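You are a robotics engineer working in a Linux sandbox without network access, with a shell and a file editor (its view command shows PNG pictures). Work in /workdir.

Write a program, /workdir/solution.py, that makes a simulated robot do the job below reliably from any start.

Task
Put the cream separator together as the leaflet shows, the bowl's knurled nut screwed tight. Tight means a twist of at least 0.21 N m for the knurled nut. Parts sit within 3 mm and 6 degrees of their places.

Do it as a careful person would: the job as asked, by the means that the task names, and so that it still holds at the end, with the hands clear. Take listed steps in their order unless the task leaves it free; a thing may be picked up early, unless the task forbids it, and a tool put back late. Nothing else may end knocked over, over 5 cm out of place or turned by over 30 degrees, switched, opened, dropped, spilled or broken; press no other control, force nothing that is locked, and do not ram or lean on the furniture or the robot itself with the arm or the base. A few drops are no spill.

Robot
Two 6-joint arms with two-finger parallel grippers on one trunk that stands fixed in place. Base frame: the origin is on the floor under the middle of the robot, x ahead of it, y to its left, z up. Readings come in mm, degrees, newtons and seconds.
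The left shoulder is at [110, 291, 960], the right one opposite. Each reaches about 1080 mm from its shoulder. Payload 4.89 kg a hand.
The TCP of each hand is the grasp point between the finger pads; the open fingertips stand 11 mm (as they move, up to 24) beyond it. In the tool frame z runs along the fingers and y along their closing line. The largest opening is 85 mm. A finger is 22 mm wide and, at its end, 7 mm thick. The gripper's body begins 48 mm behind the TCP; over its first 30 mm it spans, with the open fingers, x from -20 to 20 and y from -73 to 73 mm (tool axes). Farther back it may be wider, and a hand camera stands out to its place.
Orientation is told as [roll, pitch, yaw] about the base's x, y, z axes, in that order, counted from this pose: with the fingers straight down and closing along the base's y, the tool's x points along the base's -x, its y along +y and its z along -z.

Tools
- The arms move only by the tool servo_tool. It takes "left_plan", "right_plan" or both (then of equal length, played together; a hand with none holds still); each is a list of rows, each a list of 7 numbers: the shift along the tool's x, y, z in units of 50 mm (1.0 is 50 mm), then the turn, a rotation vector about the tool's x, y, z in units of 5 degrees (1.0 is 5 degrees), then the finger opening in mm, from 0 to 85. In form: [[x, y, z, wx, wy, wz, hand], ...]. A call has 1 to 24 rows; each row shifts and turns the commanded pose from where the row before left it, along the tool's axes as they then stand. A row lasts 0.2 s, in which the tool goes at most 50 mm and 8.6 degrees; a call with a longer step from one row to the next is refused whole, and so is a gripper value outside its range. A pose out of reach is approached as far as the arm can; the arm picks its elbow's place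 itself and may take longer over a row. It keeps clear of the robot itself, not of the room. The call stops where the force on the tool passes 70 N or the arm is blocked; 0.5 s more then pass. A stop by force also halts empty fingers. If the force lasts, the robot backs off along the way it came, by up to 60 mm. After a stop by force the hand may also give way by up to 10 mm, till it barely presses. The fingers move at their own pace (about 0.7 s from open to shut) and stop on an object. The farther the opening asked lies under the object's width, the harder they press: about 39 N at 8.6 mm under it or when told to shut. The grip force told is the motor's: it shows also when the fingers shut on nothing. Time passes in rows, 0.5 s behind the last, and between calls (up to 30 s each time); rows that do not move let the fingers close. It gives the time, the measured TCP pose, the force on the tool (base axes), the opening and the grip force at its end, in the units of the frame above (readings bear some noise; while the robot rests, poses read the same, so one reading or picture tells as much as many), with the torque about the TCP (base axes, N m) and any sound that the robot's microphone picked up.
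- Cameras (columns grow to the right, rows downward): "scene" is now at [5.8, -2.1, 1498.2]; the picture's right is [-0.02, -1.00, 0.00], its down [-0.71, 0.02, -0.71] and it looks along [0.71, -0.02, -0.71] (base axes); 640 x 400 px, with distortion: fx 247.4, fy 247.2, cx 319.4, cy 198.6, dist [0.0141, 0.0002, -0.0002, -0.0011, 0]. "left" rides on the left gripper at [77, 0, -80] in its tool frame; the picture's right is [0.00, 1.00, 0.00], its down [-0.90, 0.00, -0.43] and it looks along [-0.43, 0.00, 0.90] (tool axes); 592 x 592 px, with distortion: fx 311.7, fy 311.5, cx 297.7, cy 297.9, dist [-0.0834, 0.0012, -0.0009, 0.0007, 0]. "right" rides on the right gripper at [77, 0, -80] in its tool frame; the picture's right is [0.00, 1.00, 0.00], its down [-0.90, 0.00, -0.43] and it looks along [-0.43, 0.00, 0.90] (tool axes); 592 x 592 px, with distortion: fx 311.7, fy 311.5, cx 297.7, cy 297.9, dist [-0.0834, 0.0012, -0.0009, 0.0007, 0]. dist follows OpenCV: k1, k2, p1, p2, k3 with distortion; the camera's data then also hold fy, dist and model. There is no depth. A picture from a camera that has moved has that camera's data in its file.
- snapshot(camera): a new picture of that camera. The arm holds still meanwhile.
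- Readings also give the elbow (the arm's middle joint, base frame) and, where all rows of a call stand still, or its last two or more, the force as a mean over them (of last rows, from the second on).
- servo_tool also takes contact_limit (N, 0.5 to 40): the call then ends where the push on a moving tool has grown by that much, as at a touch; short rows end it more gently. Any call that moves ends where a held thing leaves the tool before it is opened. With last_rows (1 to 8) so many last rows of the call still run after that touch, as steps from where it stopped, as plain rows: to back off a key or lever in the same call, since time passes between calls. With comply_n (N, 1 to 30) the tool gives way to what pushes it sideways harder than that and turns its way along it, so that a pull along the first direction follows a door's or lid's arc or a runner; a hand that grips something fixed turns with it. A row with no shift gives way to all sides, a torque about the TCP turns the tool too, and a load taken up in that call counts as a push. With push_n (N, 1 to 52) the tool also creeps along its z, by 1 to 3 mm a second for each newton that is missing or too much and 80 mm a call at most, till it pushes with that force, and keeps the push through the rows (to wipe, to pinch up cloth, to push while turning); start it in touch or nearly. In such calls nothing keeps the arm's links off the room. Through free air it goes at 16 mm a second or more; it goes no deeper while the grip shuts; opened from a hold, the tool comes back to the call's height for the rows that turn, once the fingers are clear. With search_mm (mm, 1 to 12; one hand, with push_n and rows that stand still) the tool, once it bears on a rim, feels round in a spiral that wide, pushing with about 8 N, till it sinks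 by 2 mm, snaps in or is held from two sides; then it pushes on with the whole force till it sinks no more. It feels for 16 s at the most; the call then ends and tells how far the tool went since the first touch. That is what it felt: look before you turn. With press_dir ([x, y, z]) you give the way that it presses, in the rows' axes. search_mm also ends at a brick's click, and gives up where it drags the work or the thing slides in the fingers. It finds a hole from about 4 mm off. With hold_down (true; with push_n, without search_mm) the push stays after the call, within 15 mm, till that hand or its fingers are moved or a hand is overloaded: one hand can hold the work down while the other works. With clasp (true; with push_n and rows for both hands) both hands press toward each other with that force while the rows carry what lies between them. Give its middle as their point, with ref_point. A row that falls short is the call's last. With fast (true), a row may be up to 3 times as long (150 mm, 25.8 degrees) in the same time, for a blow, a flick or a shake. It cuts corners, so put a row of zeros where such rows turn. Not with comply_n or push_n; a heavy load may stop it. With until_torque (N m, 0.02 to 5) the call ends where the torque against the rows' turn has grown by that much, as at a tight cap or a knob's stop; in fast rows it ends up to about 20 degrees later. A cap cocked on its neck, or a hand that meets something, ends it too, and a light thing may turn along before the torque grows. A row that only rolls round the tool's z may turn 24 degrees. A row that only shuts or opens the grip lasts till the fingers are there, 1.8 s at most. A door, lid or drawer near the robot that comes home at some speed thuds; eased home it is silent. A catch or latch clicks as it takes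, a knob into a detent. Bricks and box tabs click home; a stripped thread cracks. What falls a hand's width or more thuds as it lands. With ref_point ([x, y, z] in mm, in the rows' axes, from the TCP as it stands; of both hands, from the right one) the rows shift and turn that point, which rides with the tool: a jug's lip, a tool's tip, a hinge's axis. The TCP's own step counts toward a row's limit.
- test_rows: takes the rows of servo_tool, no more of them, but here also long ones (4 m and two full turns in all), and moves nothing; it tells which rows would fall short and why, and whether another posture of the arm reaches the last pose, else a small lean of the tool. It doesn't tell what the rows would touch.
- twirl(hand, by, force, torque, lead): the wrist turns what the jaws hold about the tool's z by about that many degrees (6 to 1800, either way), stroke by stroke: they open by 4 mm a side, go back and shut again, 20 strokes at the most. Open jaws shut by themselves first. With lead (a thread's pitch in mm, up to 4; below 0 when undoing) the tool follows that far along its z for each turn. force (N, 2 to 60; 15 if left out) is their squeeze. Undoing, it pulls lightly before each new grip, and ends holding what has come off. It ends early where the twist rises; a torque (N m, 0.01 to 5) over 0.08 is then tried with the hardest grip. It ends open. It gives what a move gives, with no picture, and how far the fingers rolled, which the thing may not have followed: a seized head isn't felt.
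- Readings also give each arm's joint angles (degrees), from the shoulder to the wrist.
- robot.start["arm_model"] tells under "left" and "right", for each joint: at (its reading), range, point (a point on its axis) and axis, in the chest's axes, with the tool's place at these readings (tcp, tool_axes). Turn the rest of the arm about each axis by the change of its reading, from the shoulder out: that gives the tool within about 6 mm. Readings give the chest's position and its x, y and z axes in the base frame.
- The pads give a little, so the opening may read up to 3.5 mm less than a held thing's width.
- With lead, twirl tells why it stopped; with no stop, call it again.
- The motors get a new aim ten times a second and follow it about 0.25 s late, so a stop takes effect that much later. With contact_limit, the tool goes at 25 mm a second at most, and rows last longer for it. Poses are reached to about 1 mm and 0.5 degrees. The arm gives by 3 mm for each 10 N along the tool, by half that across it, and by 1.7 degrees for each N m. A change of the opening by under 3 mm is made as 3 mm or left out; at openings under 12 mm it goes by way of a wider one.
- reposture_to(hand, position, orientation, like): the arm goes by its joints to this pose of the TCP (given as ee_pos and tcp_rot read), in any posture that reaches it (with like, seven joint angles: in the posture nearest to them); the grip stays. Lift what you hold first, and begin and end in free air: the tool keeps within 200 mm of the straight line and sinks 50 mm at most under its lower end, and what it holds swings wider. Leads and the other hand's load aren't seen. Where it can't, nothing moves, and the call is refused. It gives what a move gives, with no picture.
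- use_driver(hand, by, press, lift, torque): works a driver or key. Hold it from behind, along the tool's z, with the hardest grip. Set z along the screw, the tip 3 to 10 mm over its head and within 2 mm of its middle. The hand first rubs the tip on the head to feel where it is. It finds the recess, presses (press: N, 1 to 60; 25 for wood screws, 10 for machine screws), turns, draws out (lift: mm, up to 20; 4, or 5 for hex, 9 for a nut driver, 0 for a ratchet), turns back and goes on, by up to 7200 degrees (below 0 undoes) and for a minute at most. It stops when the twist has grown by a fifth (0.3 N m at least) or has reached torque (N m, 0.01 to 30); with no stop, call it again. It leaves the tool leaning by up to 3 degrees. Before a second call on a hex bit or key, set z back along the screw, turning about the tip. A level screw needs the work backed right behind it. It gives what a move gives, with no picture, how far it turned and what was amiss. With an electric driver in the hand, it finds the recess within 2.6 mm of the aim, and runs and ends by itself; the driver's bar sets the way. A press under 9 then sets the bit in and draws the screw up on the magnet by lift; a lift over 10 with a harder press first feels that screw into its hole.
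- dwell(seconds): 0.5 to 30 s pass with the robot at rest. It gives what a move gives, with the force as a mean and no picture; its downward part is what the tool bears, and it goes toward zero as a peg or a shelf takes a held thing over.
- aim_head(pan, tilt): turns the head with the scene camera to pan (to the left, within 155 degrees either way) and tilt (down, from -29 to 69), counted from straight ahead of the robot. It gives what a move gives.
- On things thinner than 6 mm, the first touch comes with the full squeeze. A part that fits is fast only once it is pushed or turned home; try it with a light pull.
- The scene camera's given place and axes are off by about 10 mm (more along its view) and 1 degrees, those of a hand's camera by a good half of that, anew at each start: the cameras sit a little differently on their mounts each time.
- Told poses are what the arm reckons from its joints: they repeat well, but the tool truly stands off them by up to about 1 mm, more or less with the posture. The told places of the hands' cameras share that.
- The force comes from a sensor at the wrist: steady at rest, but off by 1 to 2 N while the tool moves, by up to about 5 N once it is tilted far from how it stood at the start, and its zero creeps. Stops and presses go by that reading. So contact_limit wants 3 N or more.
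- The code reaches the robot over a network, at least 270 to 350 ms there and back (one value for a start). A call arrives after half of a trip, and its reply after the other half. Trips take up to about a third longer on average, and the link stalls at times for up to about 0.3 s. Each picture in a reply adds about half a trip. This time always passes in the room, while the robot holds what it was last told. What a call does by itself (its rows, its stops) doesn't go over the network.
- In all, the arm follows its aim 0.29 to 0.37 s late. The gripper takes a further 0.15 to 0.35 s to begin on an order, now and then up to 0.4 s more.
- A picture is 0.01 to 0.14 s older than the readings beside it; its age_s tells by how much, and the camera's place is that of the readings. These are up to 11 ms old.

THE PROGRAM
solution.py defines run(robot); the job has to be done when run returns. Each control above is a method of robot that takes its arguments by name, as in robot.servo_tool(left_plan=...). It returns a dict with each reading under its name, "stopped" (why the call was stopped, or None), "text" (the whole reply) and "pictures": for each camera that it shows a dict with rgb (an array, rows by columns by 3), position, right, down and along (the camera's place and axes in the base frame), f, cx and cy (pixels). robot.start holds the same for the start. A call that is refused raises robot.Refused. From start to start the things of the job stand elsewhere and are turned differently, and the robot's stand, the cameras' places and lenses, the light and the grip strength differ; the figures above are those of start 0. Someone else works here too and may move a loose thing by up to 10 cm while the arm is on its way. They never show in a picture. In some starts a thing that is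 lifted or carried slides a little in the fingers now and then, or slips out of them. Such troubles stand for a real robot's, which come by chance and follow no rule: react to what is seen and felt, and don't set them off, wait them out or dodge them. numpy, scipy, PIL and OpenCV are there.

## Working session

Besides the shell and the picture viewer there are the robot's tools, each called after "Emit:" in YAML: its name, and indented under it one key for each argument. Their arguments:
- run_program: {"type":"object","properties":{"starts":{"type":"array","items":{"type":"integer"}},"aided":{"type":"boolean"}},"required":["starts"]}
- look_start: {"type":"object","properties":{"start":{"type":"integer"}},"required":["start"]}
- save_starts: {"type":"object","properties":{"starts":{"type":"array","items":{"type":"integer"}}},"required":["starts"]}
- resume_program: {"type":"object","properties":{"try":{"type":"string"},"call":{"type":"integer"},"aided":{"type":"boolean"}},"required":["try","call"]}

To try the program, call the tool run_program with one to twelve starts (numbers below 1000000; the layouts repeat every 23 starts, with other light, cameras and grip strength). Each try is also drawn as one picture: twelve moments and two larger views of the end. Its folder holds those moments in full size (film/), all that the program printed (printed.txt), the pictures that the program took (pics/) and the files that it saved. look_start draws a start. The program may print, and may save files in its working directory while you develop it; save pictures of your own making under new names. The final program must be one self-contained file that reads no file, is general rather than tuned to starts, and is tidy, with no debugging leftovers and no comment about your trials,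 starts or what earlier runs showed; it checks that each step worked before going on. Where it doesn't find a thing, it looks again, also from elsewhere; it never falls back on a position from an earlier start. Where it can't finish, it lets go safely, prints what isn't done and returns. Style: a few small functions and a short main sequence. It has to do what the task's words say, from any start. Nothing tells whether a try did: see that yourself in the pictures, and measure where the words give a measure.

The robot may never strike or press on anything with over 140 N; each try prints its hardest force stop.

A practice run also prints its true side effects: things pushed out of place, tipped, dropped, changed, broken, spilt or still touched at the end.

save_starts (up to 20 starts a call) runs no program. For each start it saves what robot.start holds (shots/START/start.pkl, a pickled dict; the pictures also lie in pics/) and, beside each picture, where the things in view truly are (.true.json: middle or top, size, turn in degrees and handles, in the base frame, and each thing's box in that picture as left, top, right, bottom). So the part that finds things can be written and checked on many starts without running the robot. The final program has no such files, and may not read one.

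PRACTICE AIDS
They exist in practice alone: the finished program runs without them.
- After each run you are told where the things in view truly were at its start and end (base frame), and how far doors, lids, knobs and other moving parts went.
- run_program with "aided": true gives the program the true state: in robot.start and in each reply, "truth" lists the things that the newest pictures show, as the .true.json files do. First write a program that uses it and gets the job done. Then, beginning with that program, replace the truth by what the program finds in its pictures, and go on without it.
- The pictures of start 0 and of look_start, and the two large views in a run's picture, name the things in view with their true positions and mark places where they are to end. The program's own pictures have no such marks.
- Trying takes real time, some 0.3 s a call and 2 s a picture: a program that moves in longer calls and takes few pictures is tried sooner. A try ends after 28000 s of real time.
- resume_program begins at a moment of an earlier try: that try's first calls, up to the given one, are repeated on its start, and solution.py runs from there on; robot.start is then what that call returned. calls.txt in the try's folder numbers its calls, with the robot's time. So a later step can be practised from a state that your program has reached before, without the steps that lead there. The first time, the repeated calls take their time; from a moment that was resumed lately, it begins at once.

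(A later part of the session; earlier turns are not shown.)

View /workdir/runs/026_start36/film.png

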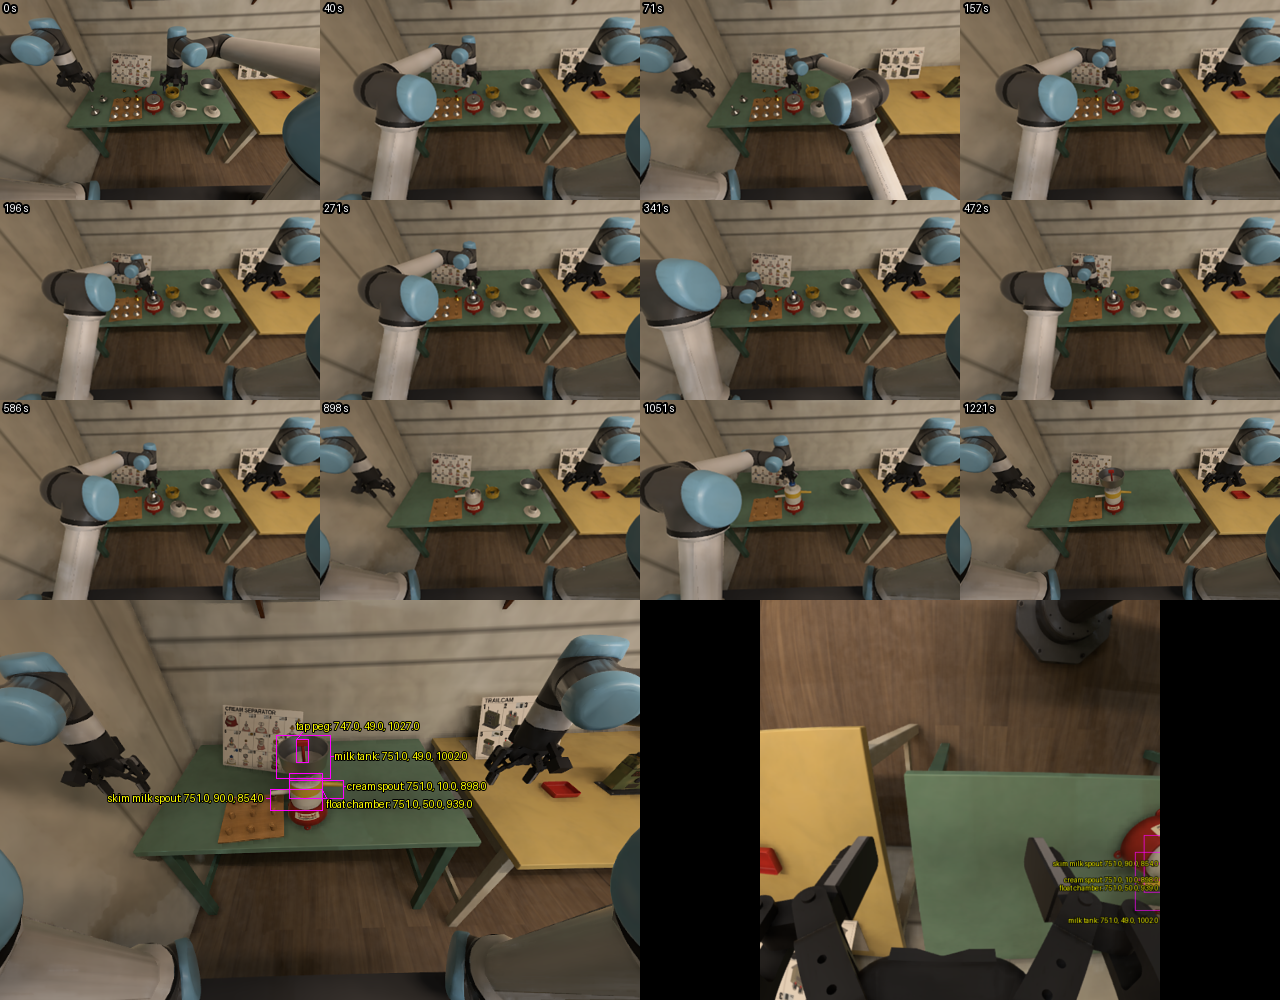

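```bash
cd /workdir; ls runs/026_start36/pics | tail -24; grep -n "PEG" src/*.py | cut -c1-200
```

```text
439_right.json
439_right.png
444_right.json
444_right.png
447_right.json
447_right.png
455_right.json
455_right.png
459_left.json
459_left.png
463_right.json
463_right.png
468_left.json
468_left.png
474_left.json
474_left.png
479_left.json
479_left.png
486_left.json
486_left.png
489_left.json
489_left.png
493_right.json
493_right.png
src/20_shapes.py:133:PEG = Peg()
src/20_shapes.py:137:          PEG: 1}
src/20_shapes.py:138:ALL_ROUND = {shape: shape if shape in (SEAL, PEG) else AllRound(shape) for shape in COUNTS}
src/20_shapes.py:156:         Seat(FLOAT, 927, 964, CHAMBER), Seat(TANK, 951, 964, CHAMBER), Seat(PEG, 967, 990, TANK, (-90, 90))]
src/30_vision.py:242:    return Pose(np.r_[head[:2], TABLE + rise] - axes @ PEG.HEAD, axes)
src/30_vision.py:246:    return fit([view], PEG, pose, (5, 5, 0), (0, 0, 4), screens, windows, upright(*pose.apply(PEG.HEAD)))
src/30_vision.py:276:    if shape is PEG:
src/40_bench.py:24:        if self.shape is PEG:
src/40_bench.py:161:        if self.stands and shape is not PEG:
src/40_bench.py:164:            if thing.shape is not PEG:
src/40_bench.py:180:        if thing.shape is PEG:
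src/40_bench.py:201:                thing = Thing(shape, seen.pose if shape is PEG else upright(*seen.pose.p[:2], level))
src/40_bench.py:237:        known &= ~view.covered([thing for thing in self.stack if thing.shape is TANK and shape is PEG], -8)
src/40_bench.py:347:                 for thing in bench.things for view in views if view.arm is arm and thing.shape is not PEG]
src/50_hands.py:100:    if thing.shape is PEG:
src/50_hands.py:168:        askew = 0 if thing.shape is PEG else angle_between(goal.R[:, 2], UP)
src/50_hands.py:191:        least, most = (0.48, 0.83) if thing.shape is PEG else (-0.3, 0.72)
src/50_hands.py:192:        fits = least < -held.R[0, 2] < most and held.R[2, 2] < 0 and not (thing.shape is PEG and grip.roll)
src/50_hands.py:201:        if thing.shape is PEG:
src/50_hands.py:224:    if shape is PEG:
src/60_work.py:45:            pose = other.pose if thing.shape is PEG else Pose(other.pose.at_height(level).p, thing.pose.R)
src/60_work.py:171:    if seat.guide is not HOUSING and seat.shape is not PEG:
src/60_work.py:184:        deep = home.p[2] + max(short, 0) + (5 if seat.shape is PEG else 2)
src/60_work.py:203:    return placed and thing.tilt < 4.5 and turned < (4 if thing.shape is PEG else 15)
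src/60_work.py:264:    if abs(error) < (3.5 if top.shape is PEG else 2):
src/60_work.py:268:    if top.shape is PEG or top.shape is seat.shape and not sits(bench, top, seat):
src/90_main.py:22:    if thing.shape is not PEG and not thing.fallen:
```

```bash
cd /workdir && cat src/60_work.py
```

```text
# ---------------------------------------------------------------- moving a part

def clear_height(arm, bench, pose):
    """How low the hand may come down over a pose with the arm, itself and its load still over everything."""
    load, z = hull(arm.opening), CEILING
    if arm.hold:
        load = np.vstack([load, Thing(arm.hold.thing.shape, arm.hold.held).skin])
    while z > pose.p[2]:
        over = arm.reachable(pose.at_height(z))
        links = (arm.links(over)[:, None] + circle(45, -40, 6)).reshape(-1, 3)
        room = bench.headroom(np.vstack([over.apply(load), links]))
        if room < 3:
            return z + min(-room, 50)
        z -= min(room, 50)
    return pose.p[2]


def clear_over(arm, bench, pose):
    return arm.reachable(pose.at_height(clear_height(arm, bench, pose)))


def travel(arm, bench, goal):
    """Goes up, across and down to the goal, as high as is needed to pass over everything."""
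    places, way = [arm.pose] + arm.line(arm.pose, goal, 40), []
    heights = [clear_height(arm, bench, pose) for pose in places]
    levels = np.maximum(heights[:-1], heights[1:])
    levels = np.minimum(np.maximum.accumulate(levels), np.maximum.accumulate(levels[::-1])[::-1])
    for pose, start, end in zip(places, [arm.pose.p[2], *levels], [*levels, heights[-1]]):
        way += arm.column(pose, start, end)
    if not arm.follow(way):
        raise Trouble("the hand lost its load or did not get through")
    descent = arm.column(goal, arm.pose.p[2], goal.p[2]) + [goal]
    if arm.pose.p[2] > goal.p[2] + 3 and not arm.follow(descent, contact_limit=10):
        raise Trouble("the hand lost its load or met something on its way down")


def spot(arm, bench, thing):
    """Takes a close look at a thing; true if it stands as it was thought to."""
    view, before, level = arm.look(), copy(thing), thing.pose.p[2]
    seen = bench.refit(view, thing)
    if seen.worth < 0.6:
        for other in search(view, thing.shape, thing.middle, 15, level, 1):
            pose = other.pose if thing.shape is PEG else Pose(other.pose.at_height(level).p, thing.pose.R)
            seen = best_of([seen, bench.refit(view, Thing(thing.shape, pose), but=thing)])
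    log('spot', thing.shape.name, seen.pose.p, seen.pose.p - thing.pose.p, round(seen.match, 2), round(seen.colour, 2), round(seen.share, 2)) #DBG
    if seen.worth < 0.4:
        bench.forget(thing)
        return False
    thing.pose = seen.pose
    bench.align([view], thing)
    return np.linalg.norm(thing.skin - before.skin, axis=1).max() < 8


def check_hold(plan):
    """Makes sure that the part is still in the hand and notes how it sits there; returns the picture."""
    arm, (shape, pose) = plan.arm, plan.carried
    if not plan.gripped:
        raise Trouble(f"the {shape.name} is not in the hand")
    view, pads = arm.look(), arm.pose @ upright(0, 0, fingertip(plan.grip.width) - plan.grip.depth)
    freedom = ((4, 1, 6), (8, 12, 6)) if plan.grip.offset else ((4, 0.3, 6), (0.5, 12, 0.5))
    seen = hunt(view, shape, pose, *freedom, frame=pads)
    log('hold', shape.name, seen.pose.p - pose.p, turn_vector(seen.pose.R @ pose.R.T), round(seen.match, 2), round(seen.colour, 2), round(seen.share, 2)) #DBG
    if seen.share and seen.match < 0.3:
        raise Trouble(f"the {shape.name} is not seen in the hand")
    plan.held = arm.pose.inverse() @ (Pose(seen.pose.p, pose.R) if shape is SEAL else seen.pose)
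    return view


def take(plan, tool):
    """Closes the fingers on the planned thing and lifts it; for a flat one, they first press on the ground."""
    arm, thing, grip = plan.arm, plan.thing, plan.grip
    arm.settle(tool)
    if grip.press:
        arm.move(tool.shifted(-8 * UP), step=1.0, contact_limit=3)
        arm.send([[0] * 6] * 4, push_n=grip.press, press_dir=(-arm.pose.R[2]).tolist())
    arm.grip(grip.width - 12)
    held = arm.pose.inverse() @ thing.pose
    plan.held = held.shifted([0, plan.held.p[1] - held.p[1], 0])
    arm.hold = plan
    arm.move(arm.pose.shifted((30 + 0.4 * grip.press) * UP), step=6.0)
    if arm.reply["stopped"] or not plan.gripped:
        raise Trouble(f"the {thing.shape.name} did not come up")
    if not thing.fallen:
        check_hold(plan)


def hover(arm, bench, tool, rise):
    """The lowest pose, at least rise mm over the tool's, in which the wide open hand is clear of everything."""
    poses = [arm.reachable(tool.shifted(z * UP)) for z in np.arange(rise, 300, 10)]
    return next((pose for pose in poses if bench.clearance(pose.apply(hull(85))) > 8), poses[0])


def pick(arms, bench, plan):
    """Takes the planned thing; false if it turns out to stand elsewhere."""
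    arm, thing, grip = plan.arm, plan.thing, plan.grip
    log('plan', thing.shape.name, arm.side, round(thing.tilt), *arm.yaw_and_lean(plan.tool(thing.pose)), '->', *arm.yaw_and_lean(plan.tool(plan.goal)), plan.goal.p, round(Thing(thing.shape, plan.goal).tilt), 'cost', round(plan.cost), grip.width) #DBG
    park(arms[arm is arms[0]])
    tool = plan.tool(thing.pose)
    rise = max(thing.skin[:, 2].max() - tool.apply(hull(grip.width))[:, 2].min(), 0) + 8
    arm.opening = 85.0
    travel(arm, bench, hover(arm, bench, tool, rise + 20))
    if not thing.fallen and not spot(arm, bench, thing):
        return False
    tool = plan.tool(thing.pose)
    bench.forget(thing)
    bench.tried.append((arm, tool.R))
    arm.grip(grip.width + grip.play)
    ahead = tool @ upright(0, 0, -35) if thing.fallen else tool.shifted(rise * UP)
    if not arm.move(ahead, tool, step=5.0, contact_limit=5):
        raise Trouble(f"the fingers met something on the way to the {thing.shape.name}")
    take(plan, tool)
    return True


def release(plan, top):
    """Lets go and rises until the fingertips are over this height."""
    arm = plan.arm
    arm.grip(plan.grip.width + plan.grip.play)
    arm.hold = None
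    rise = max(top - arm.pose.apply(hull(arm.opening))[:, 2].min(), 0)
    if not arm.move(arm.reachable(arm.pose.shifted((rise + 3) * UP)), step=10.0):
        raise Trouble(f"the hand did not come away from the {plan.thing.shape.name}")
    arm.opening = 85.0
    arm.roam(arm.pose.shifted(30 * UP))
    arm.grip(85)


def lay_down(bench, plan):
    """Sets the held thing down at the plan's goal; if that is askew, it has to be looked for again."""
    arm, thing = plan.arm, Thing(plan.thing.shape, plan.goal)
    bench.used.append(plan.goal.p)
    travel(arm, bench, arm.reachable(plan.tool(plan.goal).shifted(30 * UP)))
    if not plan.thing.fallen:
        with suppress(Trouble):
            check_hold(plan)
    arm.move(*(plan.tool(plan.goal).shifted(rise * UP) for rise in (22, -4)), step=2.0, contact_limit=3)
    if arm.pose.p[2] > plan.tool(plan.goal).p[2] + 12:
        raise Trouble(f"something is in the way of the {thing.shape.name}")
    bench.loose.append(thing)
    if plan.thing.fallen:
        bench.forget(thing)
    release(plan, thing.skin[:, 2].max())


def nudge(arms, bench, thing):
    """Pushes a thing that cannot be taken where it lies; it then has to be looked for again."""
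    arm, stroke = plan_nudge(arms, bench, thing)
    if arm is None:
        bench.forget(thing)
        raise Trouble(f"there is no way to take the {thing.shape.name}")
    log('nudge', thing.shape.name, arm.side, *arm.yaw_and_lean(stroke[0]), stroke[0].p, stroke[-1].p) #DBG
    park(arms[arm is arms[0]])
    arm.opening = 0.0
    travel(arm, bench, hover(arm, bench, stroke[0], 50))
    bench.forget(thing)
    bench.tried.append((arm, stroke[0].R))
    arm.move(stroke[0].shifted(25 * UP), stroke[0], step=4.0, contact_limit=4)
    if arm.pose.p[2] < stroke[0].p[2] + 12:
        arm.move(stroke[-1].at_height(arm.pose.p[2] + 1), step=4.0, contact_limit=8)
    arm.move(arm.reachable(arm.pose.shifted(60 * UP + 4 * unit(stroke[0].p - stroke[-1].p))), step=10.0)


def aim(bench, plan, seat):
    """Looks at the held part and at what guides it; returns the tool's pose with the part on its seat."""
    view, guide = check_hold(plan), bench.seated(seat.guide)
    seen = fit([view], *guide, (1, 1, 0), screens=[plan.carried] + [t for t in bench.stack if t is not guide])
    log('  guide', guide.shape.name, seen.pose.p - guide.pose.p, round(seen.match, 2), round(seen.share, 2)) #DBG
    centre = seen.pose.p if seen.worth > 0.55 else guide.pose.p
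    if seat.guide is not HOUSING and seat.shape is not PEG:
        centre = (centre + bench.housing.pose.p) / 2
    return plan.tool(Pose(np.r_[centre[:2], seat.height], plan.goal.R))


def insert(bench, plan, seat):
    """Lowers the held part until it is home, or as far as the fingers may go."""
    arm, above = plan.arm, seat.entry - seat.height
    floor = {SEAL: FLANGE if plan.grip.roll else FLANGE + 7, DISC: max(FLANGE, seat.height)}.get(seat.shape, TABLE)
    travel(arm, bench, plan.tool(plan.goal).shifted((above + 10) * UP))
    for attempt in range(4):
        home = aim(bench, plan, seat)
        short = max(floor - home.apply(hull(plan.grip.width))[:, 2].min(), -4)
        deep = home.p[2] + max(short, 0) + (5 if seat.shape is PEG else 2)
        arm.settle(home.shifted((above + 4) * UP))
        if short >= above - 30 or arm.move(home.shifted((max(short, 0) + 8) * UP), step=4.0, contact_limit=5):
            arm.move(home.shifted(short * UP), step=1.5, contact_limit=4)
        if arm.pose.p[2] > deep and attempt and plan.gripped:
            arm.send([[0] * 6] * 3, push_n=6, search_mm=3, press_dir=(-arm.pose.R[2]).tolist())
            arm.move(arm.pose.at_height(home.p[2] + short), step=1.5, contact_limit=4)
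        log('put', seat.shape.name, plan.carried.pose.p, 'over seat', round(arm.pose.p[2] - home.p[2], 1), 'short', round(short, 1), arm.force) #DBG
        if not plan.gripped or arm.pose.p[2] <= deep:
            return
        arm.move(arm.pose.at_height(home.p[2] + above + 8), step=6.0)
    raise Trouble(f"the {seat.shape.name} does not go in")


def sits(bench, thing, seat):
    """Whether a thing is where its seat is; a spout may still be turned a little."""
    goals = bench.goals(seat)
    turned = min(angle_between(thing.pose.R[:, 0], goal.R[:, 0]) for goal in goals)
    placed = apart(thing.pose.p, goals[0].p) < 2.5 and -6 < thing.pose.p[2] - seat.height < 3
    return placed and thing.tilt < 4.5 and turned < (4 if thing.shape is PEG else 15)


def over_seat(arm, bench, seat, yaw):
    """A pose from which the hand's camera sees a seat."""
    place = bench.goals(seat)[0].p + (seat.shape.height + 50) * UP
    return clear_over(arm, bench, Pose(place, tool_axes(arm.bearing(place) + yaw)))


def check_seated(arm, bench, seat, goal):
    """Looks at how the part sits, from more sides if in doubt, and enters it as seated."""
    shape, views = seat.shape, []
    screens = [thing for thing in bench.stack if thing.shape in (BASE, CHAMBER, TANK)]
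    for yaw in (0, 80, -80):
        views.append(view_from(arm, over_seat(arm, bench, seat, yaw)) if yaw else arm.look())
        seen = best_of(fit(views, shape, goal.shifted(z * UP), (1, 1, 3), (2, 2, 3), screens) for z in (0, 3, 6, -3))
        log('sits', shape.name, seen.pose.p - goal.p, turn_vector(seen.pose.R @ goal.R.T), round(seen.match, 2), round(seen.colour, 2), round(seen.share, 2)) #DBG
        if seen.worth > 0.3 and sits(bench, Thing(shape, seen.pose), seat):
            bench.stack.append(Thing(shape, Pose(seen.pose.at_height(seat.height).p, goal.R)))
            return True
    bench.last_seen[shape] = goal.p
    if seen.worth > 0.5:
        bench.enter(views, Thing(shape, seen.pose))
    raise Trouble(f"the {shape.name} does not sit right")


def on_pipe(seat, goal, yaw):
    """The tool's pose on a seated spout's pipe that points this way; it leans outward, away from the tank."""
    return upright(*goal.p, yaw) @ PIPE_GRIP.tool(180, 20).shifted(PIPES[seat.shape][5])


def turn_pipe(arm, seat, goal, yaw):
    """Takes a spout by its pipe and turns it to its goal."""
    way = [on_pipe(seat, goal, angle) for angle in np.linspace(yaw, heading(goal.R[:, 0]), 6)]
    arm.grip(PIPE_GRIP.width + PIPE_GRIP.play)
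    if not arm.move(way[0] @ upright(0, 0, -50), way[0], step=5.0, contact_limit=5):
        raise Trouble(f"the fingers met something on the way to the pipe of the {seat.shape.name}")
    arm.grip(PIPE_GRIP.width - 4)
    arm.move(*way, step=3.0, contact_limit=8)
    arm.grip(PIPE_GRIP.width + PIPE_GRIP.play)
    arm.move(arm.pose @ upright(0, 0, -70), step=10.0)


def see_pipe(arm, bench, seat, yaw):
    """Looks at a seated spout from about where its pipe should be; returns which way the pipe points."""
    spout, goal = bench.seated(seat.shape), bench.goals(seat)[0]
    for aside, back in ((0, 70), (-25, 120), (25, 120)):
        arm.opening = 85.0
        travel(arm, bench, arm.reachable(on_pipe(seat, goal, yaw + aside) @ upright(0, 0, -back)))
        if bench.align([arm.look()], spout):
            return heading(spout.pose.R[:, 0])
    raise Trouble(f"the pipe of the {seat.shape.name} is not seen")


def true_pipe(arms, bench, seat):
    """True if a seated spout's pipe is seen to point its way; if not, it is turned, or listed to be fitted anew."""
    goal, top = bench.goals(seat)[0], bench.stack[-1]
    due = heading(goal.R[:, 0])
    arm, other = arms if due > 0 else arms[::-1]
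    park(other)
    error = wrap(see_pipe(arm, bench, seat, due) - due)
    if abs(error) < (3.5 if top.shape is PEG else 2):
        return True
    if top.shape is not seat.shape or sits(bench, top, seat):
        turn_pipe(arm, seat, goal, due + error)
    if top.shape is PEG or top.shape is seat.shape and not sits(bench, top, seat):
        bench.loose.append(bench.stack.pop())
    return False


# ---------------------------------------------------------------- the nut

def hold_bowl(arm, bench):
    """Takes the bowl from the side, so that it cannot spin with the nut."""
    foot, table = bench.seated(BASE).pose.p, copy(bench)
    table.stack = []
    ways = [(abs(lean - 58) + abs(yaw) / 3, BOWL_GRIP.tool(arm.bearing(foot) + yaw, lean).shifted(foot))
            for lean, yaw in product((52, 58, 64), range(-60, 61, 10))]
    tool = min(ways, key=lambda way: way[0] + strain(arm, way[1], 0) + crowding(arm, table, way[1], 85, None))[1]
    log('tighten', arm.side, *arm.yaw_and_lean(tool)) #DBG
    arm.opening = 85.0
    travel(arm, bench, tool @ upright(0, 0, -65))
    if not arm.move(tool, step=5.0, contact_limit=5):
        raise Trouble("the hand cannot get at the bowl")
    arm.settle(tool)
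    arm.grip(BOWL_GRIP.width - 12)
    if abs(arm.width - BOWL_GRIP.width) > 4:
        raise Trouble("the bowl is not in the hand")


def screw_nut(arm, bench):
    """Turns the nut until the wrist feels it tight and the camera sees it down on the hood."""
    def on_nut():
        return Pose(nut.pose.p + (3 + fingertip(GRIPS[NUT].width)) * UP, tool_axes(arm.bearing(nut.pose.p)))

    nut, stiff = bench.seated(NUT), False
    for _ in range(8):
        arm.opening = 85.0
        travel(arm, bench, on_nut().shifted(35 * UP))
        view = arm.look()
        seen = best_of(fit([view], NUT, nut.pose.shifted(z * UP), (1, 1, 3), (2, 2, 0)) for z in range(-3, 5))
        log('nut', seen.pose.p, turn_vector(seen.pose.R @ nut.pose.R.T), round(seen.match, 2), round(seen.worth, 2), stiff) #DBG
        nut.pose = upright(*seen.pose.p) if seen.worth > 0.4 else nut.pose
        if stiff and nut.pose.p[2] < NUT_DOWN:
            return
        arm.grip(GRIPS[NUT].width + 16)
        arm.move(on_nut(), step=5.0, contact_limit=6)
        arm.settle(on_nut())
        height = arm.pose.p[2]
        if stiff:
            arm.read(arm.robot.twirl(hand=arm.side, by=-120, lead=-PITCH, force=40))
        arm.read(arm.robot.twirl(hand=arm.side, by=840, lead=PITCH, torque=TWIST))
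        stiff = "torque" in (arm.reply["stopped"] or "")
        nut.pose = nut.pose.shifted(min(arm.pose.p[2] - height, 0) * UP)
        arm.opening = GRIPS[NUT].width + 20
        arm.move(arm.pose.shifted(20 * UP), step=10.0)
    raise Trouble("the nut does not come tight")


def tighten(arms, bench):
    """One hand holds the bowl while the other screws the nut down."""
    turner, holder = sorted(arms, key=lambda arm: apart(arm.base, bench.housing.pose.p))
    park(turner)
    try:
        hold_bowl(holder, bench)
        screw_nut(turner, bench)
    finally:
        park(turner)
        holder.grip(85)
        holder.move(holder.pose @ upright(0, 0, -65), step=10.0)
        holder.move((holder.pose @ upright(0, 0, -40)).shifted(40 * UP))
    return True
```

```bash
cd /workdir && python3 -c "
from PIL import Image
n=['468_left','474_left','479_left','486_left','489_left','493_right']
im=Image.new('RGB',(592*3,592*2))
for i,k in enumerate(n): im.paste(Image.open(f'runs/026_start36/pics/{k}.png').convert('RGB'),(592*(i%3),592*(i//3)))
im.save('pics/m.png')"
```

```text
(no output)
```

View /workdir/pics/m.png

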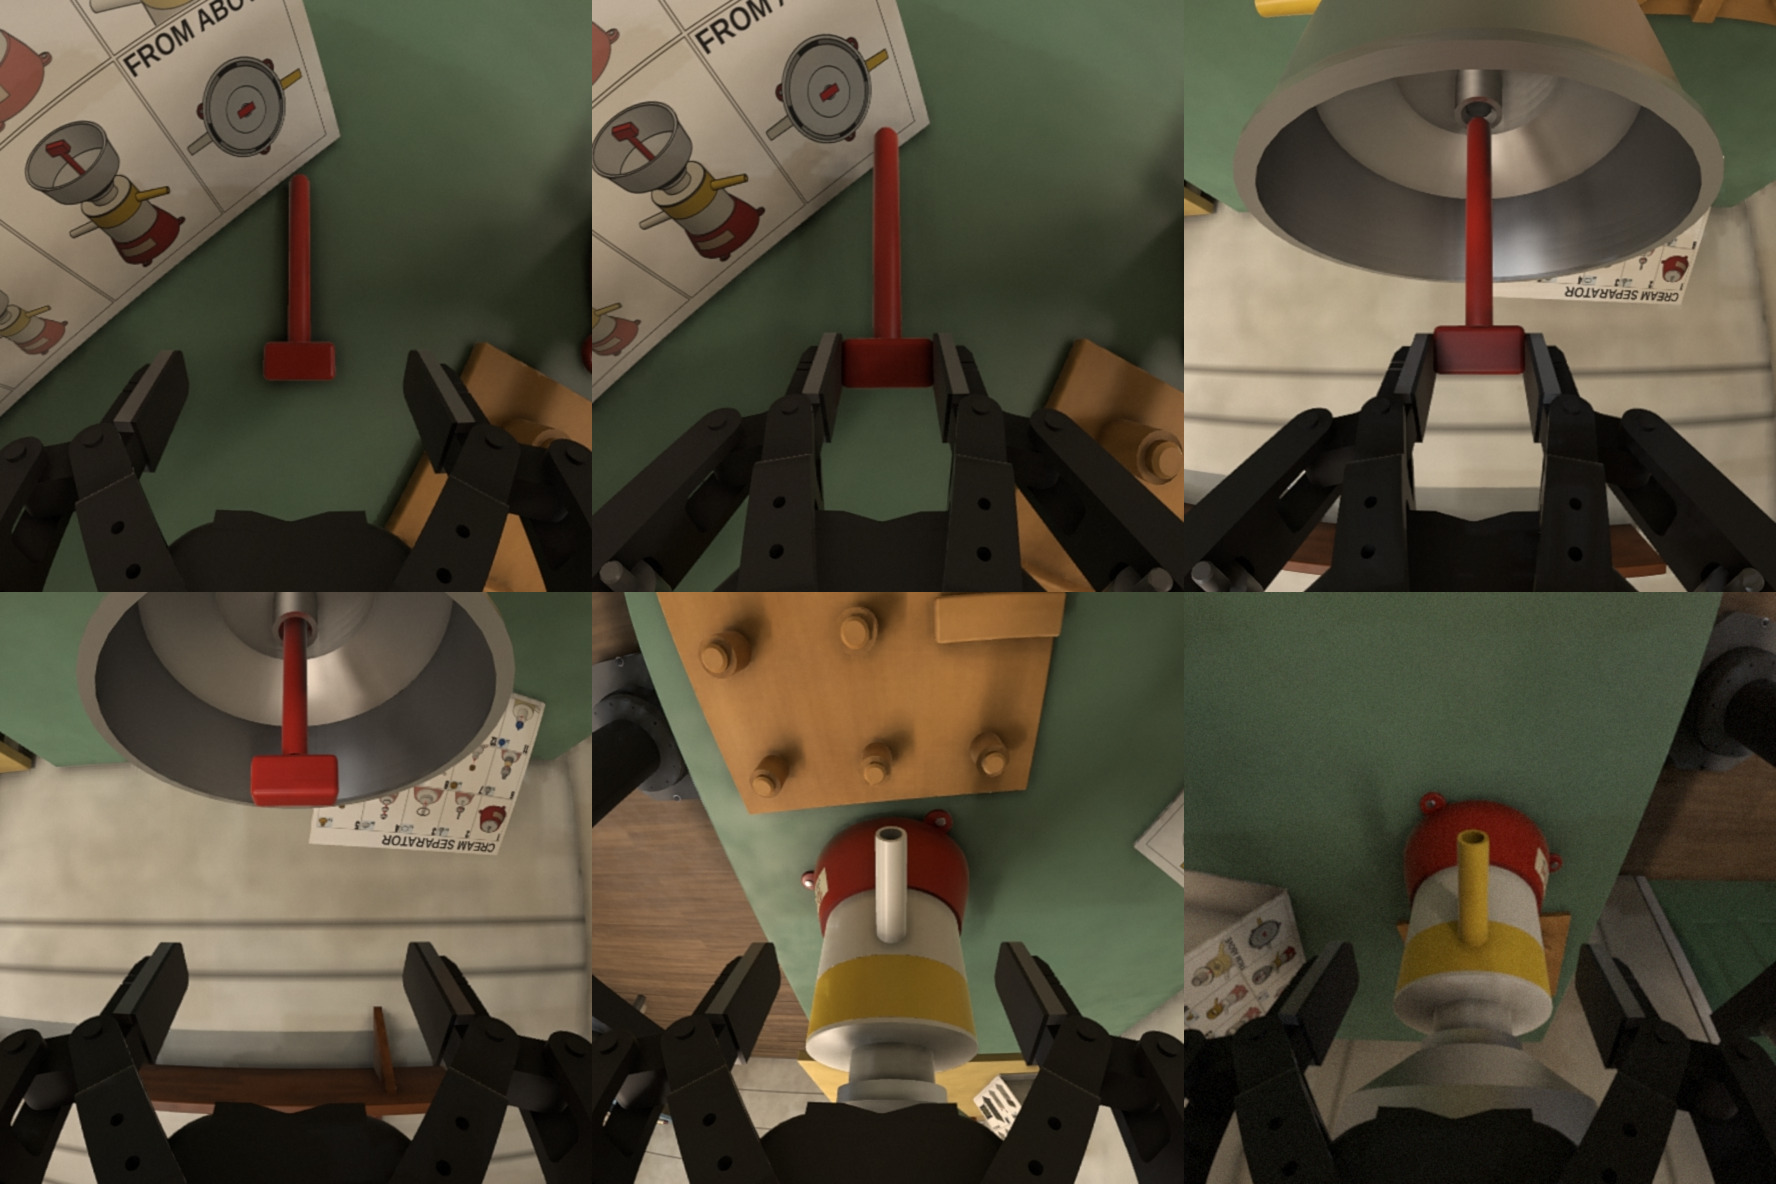

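```bash
cd /workdir && cat src/20_shapes.py
```

```text
# ---------------------------------------------------------------- the parts

GREEN, GREY, WOOD, GOLD, BLUE, RED, BLACK = range(7)
TINTS = np.array([[0, 0], [0.24, 0.12], [0.52, -0.35], [0.55, -0.9], [-0.25, 0.65], [1.1, 0.05]], np.float32)


def circle(radius, z, count):
    angles = np.arange(count) * 2 * np.pi / count
    return np.c_[radius * np.cos(angles), radius * np.sin(angles), np.full(count, z)]


class Shape:
    """A turned part: its section as (radius, height) corners, and which of them show as edges."""

    def __init__(self, name, section, edges, colour, patches, rest=TABLE):
        self.name, self.colour, self.rest = name, colour, rest
        self.section = np.array(section, float)
        self.radius, self.height = self.section.max(0)
        self.solid = np.zeros((int(self.height * 4) + 2, int(self.radius * 4) + 2), np.uint8)
        cv2.fillPoly(self.solid, [np.round(self.section * 4).astype(np.int32)], 1)
        underneath = np.maximum.accumulate(self.solid[::-1])[::-1][::2, ::2]
        self.gaps = cv2.distanceTransform(1 - np.pad(underneath, (0, 200)), cv2.DIST_L2, 5) / 2
        self.points = np.vstack([circle(r, z, int(np.clip(2 * r, 24, 90))) for r, z in self.section[edges]])
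        self.tangents = unit(np.cross(UP, self.points))
        self.patches = np.vstack([circle(r, z, 12) for r, z in patches])
        self.skin = np.vstack([circle(r, z, 16) for r, z in section] + [np.linspace(0 * UP, self.height * UP, 9)])

    def distance(self, points):
        """Roughly how far points (in the part's frame) are from the part and from the room under it."""
        spots = np.round(2 * np.c_[points[:, 2], apart(points, 0 * UP)]).astype(int)
        return np.maximum(self.gaps[tuple(spots.clip(0, np.array(self.gaps.shape) - 1).T)], -points[:, 2] - 5)

    def outline(self, eye):
        """Points on the edges that this eye may see, and their tangents."""
        return self.points, self.tangents

    def contains(self, points):
        column = np.round(np.hypot(points[..., 0], points[..., 1]) * 4).astype(int)
        row = np.round(points[..., 2] * 4).astype(int)
        rows, columns = self.solid.shape
        inside = (row >= 0) & (row < rows) & (column < columns)
        return inside & (self.solid[row.clip(0, rows - 1), column.clip(0, columns - 1)] > 0)

    def hides(self, points, eye):
        """Which of these points the part itself hides from the eye (all in its own frame)."""
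        depths = np.arange(1.5, 2 * self.radius + self.height, 1.0)[:, None]
        return in_chunks(lambda some: self.contains(some[:, None] + unit(eye - some)[:, None] * depths).any(1), points)


class AllRound(Shape):
    """A part as it shows from any side: with all its corners, and with the lines along its flanks."""

    def __init__(self, shape):
        corners = shape.section
        sides = [(a, b) for a, b in zip(corners, np.roll(corners, -1, 0)) if a[0] + b[0] and np.hypot(*(b - a)) > 6]
        middles = [(a + b) / 2 + 0.4 * unit(b - a)[::-1] * [1, -1] for a, b in sides]
        super().__init__(shape.name, corners, [1], shape.colour, middles)
        distinct = corners[(corners[:, 0] > 0) & (apart(corners, np.roll(corners, -1, 0)) > 1.5)]
        self.points = np.vstack([circle(r, z, int(30 + r / 2)) for r, z in distinct])
        self.tangents = unit(np.cross(UP, self.points))
        self.flanks = [(a, b) for a, b in sides if b[1] > a[1] + 5]

    def outline(self, eye):
        points, tangents = [self.points], [self.tangents]
        for a, b in self.flanks:
            outward, upward = unit(b - a)
            cosine = (upward * a[0] + outward * (eye[2] - a[1])) / (upward * np.hypot(*eye[:2]) + 1e-6)
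            line = np.linspace(a, b, int(np.hypot(*(b - a)) / 2))[1:-1] + 0.4 * np.array([upward, -outward])
            for sign in (-1, 1) if abs(cosine) < 1 else ():
                plane = np.array([towards(heading(eye) + sign * np.degrees(np.arccos(cosine))), UP])
                points.append(line @ plane)
                tangents.append(np.tile(unit(b - a) @ plane, (len(line), 1)))
        return np.vstack(points), np.vstack(tangents)


class Peg(Shape):
    """The tap peg: its tip at the origin, its shaft along z and the long side of its head along x."""
    HEAD, CORE, ROUND, SHAFT = 110 * UP, np.array([15.7, 4.1, 6.9]), 3.0, 5.75

    def __init__(self):
        super().__init__("tap peg", [(0, 0), (6, 0), (6, 100), (20, 100), (20, 120), (0, 120)], [1], RED, [(0, 0)])
        self.patches = np.array([[5.8 * x, 5.8 * y, z] for x, y, _ in circle(1, 0, 8) for z in range(10, 95, 12)])
        self.skin = np.vstack([self.skin[-9:], self.HEAD + np.array(list(product((-19, 19), (-7, 7), (-10, 10))))])

    def distance(self, points):
        head = np.abs(points - self.HEAD) - self.CORE
        shaft = np.stack([np.hypot(points[..., 0], points[..., 1]) - self.SHAFT, np.abs(points[..., 2] - 55) - 55], -1)
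        return np.minimum(*(np.linalg.norm(np.maximum(d, 0), axis=-1) for d in (head, shaft + self.ROUND))) - self.ROUND

    def contains(self, points):
        return self.distance(points) < -0.4

    def outline(self, eye):
        side = unit(np.cross(UP, eye))
        marks = [(sign * self.SHAFT * side + z * UP, UP) for sign in (-1, 1) for z in range(8, 98, 5)]
        down = unit(np.cross(side, eye - 4 * UP))
        down *= -np.sign(down[2])
        end = self.ROUND * (UP + down) + (self.SHAFT - self.ROUND) * unit(down * [1, 1, 0])
        marks += [(end + k * side, side) for k in np.linspace(-1, 1, 5)]
        for axis, half, count in zip(np.eye(3), self.CORE, (12, 4, 6)):
            across = unit(np.cross(axis, eye - self.HEAD))
            for normal, share in product((across, -across), np.linspace(-0.85, 0.85, count)):
                ridge = self.HEAD + np.sign(normal.round(6)) * self.CORE + self.ROUND * normal
                marks.append((ridge + share * half * axis, axis))
        return tuple(np.array(column) for column in zip(*marks))


HOUSING = Shape("housing", [(0, 0), (88, 0), (88, 15), (66.8, 77), (56, 77), (56, 81), (52, 85.8), (11, 85.8),
                            (11, 93), (5, 93), (5, 110), (0, 115)], [3, 5, 6, 8], RED, [(62, 77)])
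BASE = Shape("bowl base", [(6.5, 0), (34, 0), (34, 10), (28, 10), (28.1, 11.4), (11.6, 29.2), (8.8, 29.2), (8.8, 80),
                           (5, 83), (0, 83), (0, 22), (5, 22)], [2, 4, 5, 8], GREY, [(20, 21), (31, 10)])
SEAL = Shape("rubber seal", [(29.8, 2), (32, 0), (33.9, 2), (32, 4)], [0, 2], BLACK, [(32, 3.5)], TABLE + 24)
DISC = Shape("cone disc", [(27, 0), (28, 0), (28, 1.7), (12.6, 17.5), (9.6, 17.5), (9.6, 16.2), (12.4, 16.2)],
             [2, 3, 4], GREY, [(21, 9)], TABLE + 22)
TOP_DISC = Shape("necked top disc", [(27, 0), (28, 0), (28, 1.7), (12.5, 17.5), (12.5, 33), (9.7, 33), (9.7, 17)],
                 [2, 3, 4, 5], GOLD, [(21, 9)], TABLE + 22)
HOOD = Shape("bowl hood", [(30, 0), (34, 0), (34, 22.3), (17, 39.6), (17, 57), (9.4, 57), (9.4, 38), (30, 20)],
             [2, 3, 4, 5], GREY, [(25, 31), (13, 57)])
NUT = Shape("knurled nut", [(9, 0), (15.8, 0), (15.8, 11.3), (8.8, 12.4)], [1, 2, 3], GOLD, [(12.5, 12)])
SKIM = Shape("skim milk spout", [(58.5, 0), (62, 0), (62, 62.7), (58.7, 62.7), (58.5, 36), (23.5, 74), (23.5, 71),
                                 (58.5, 30)], [1, 2, 3, 5], GREY, [(35, 62), (60, 62)])
CREAM = Shape("cream spout", [(58.5, 0), (62, 0), (62, 50), (58.5, 50), (58.5, 12), (22, 33), (20, 32.5), (58.5, 6)],
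              [2, 3, 6], GOLD, [(35, 25), (60, 50)])
CHAMBER = Shape("float chamber", [(0, 0), (56, 0), (56, 6), (62, 6), (62, 10.1), (30, 11.8), (29.2, 47.2), (26.8, 47.2),
                                  (26.8, 11), (0, 11)], [4, 5, 6, 7], GREY, [(45, 11.5), (28, 47.3)])
FLOAT = Shape("float", [(0, 0), (23, 0), (23, 11.7), (20.2, 15.6), (6.3, 16), (6.3, 30), (5.1, 32), (0, 32)],
              [2, 3, 6], BLUE, [(15, 16)])
TANK = Shape("milk tank", [(0, 0), (25, 0), (25, 12), (42, 14), (79.5, 42), (87.5, 101), (91, 101), (91, 102.8),
                           (84.7, 102.8), (77, 43), (42.9, 15.8), (0, 15)], [7, 8, 9, 10], GREY,
             [(57, 31), (87.5, 103)])
PEG = Peg()
STAND = Shape("stand", [(0, 0), (12.5, 0), (12.5, 37), (8, 43), (0, 43)], [2], WOOD, [(4, 43)])
BAR = Shape("piece of the seal's bar", [(0, 0), (11, 0), (11, 24), (0, 24)], [2], WOOD, [(4, 24)])
COUNTS = {TANK: 1, SKIM: 1, CREAM: 1, CHAMBER: 1, FLOAT: 1, HOOD: 1, BASE: 1, TOP_DISC: 1, SEAL: 1, DISC: 6, NUT: 1,
          PEG: 1}
ALL_ROUND = {shape: shape if shape in (SEAL, PEG) else AllRound(shape) for shape in COUNTS}
PIPES = {SKIM: np.linspace([72, 0, 44.5], [136, 0, 38.5], 9), CREAM: np.linspace([72, 0, 19], [136, 0, 13.5], 9)}
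PIPE_RADII = np.linspace(10.3, 8.6, 9)


@dataclass(eq=False)
class Seat:
    """A step of the leaflet: the height of the part's foot when home and when it first enters, and its guide."""
    shape: Shape
    height: float
    entry: float
    guide: Shape = HOUSING
    yaws: tuple = tuple(range(0, 360, 10))


BOWL = [Seat(BASE, 833, 855), Seat(SEAL, 843, 916), *(Seat(DISC, 847.7 + 2.9 * i, 916) for i in range(6)),
        Seat(TOP_DISC, 865, 916), Seat(HOOD, 847.3, 916), Seat(NUT, 912.8, 916)]
TOWER = [Seat(SKIM, 817.2, 917, yaws=(90,)), Seat(CREAM, 873.1, 917, SKIM, (-90,)), Seat(CHAMBER, 916, 924, CREAM),
         Seat(FLOAT, 927, 964, CHAMBER), Seat(TANK, 951, 964, CHAMBER), Seat(PEG, 967, 990, TANK, (-90, 90))]
```

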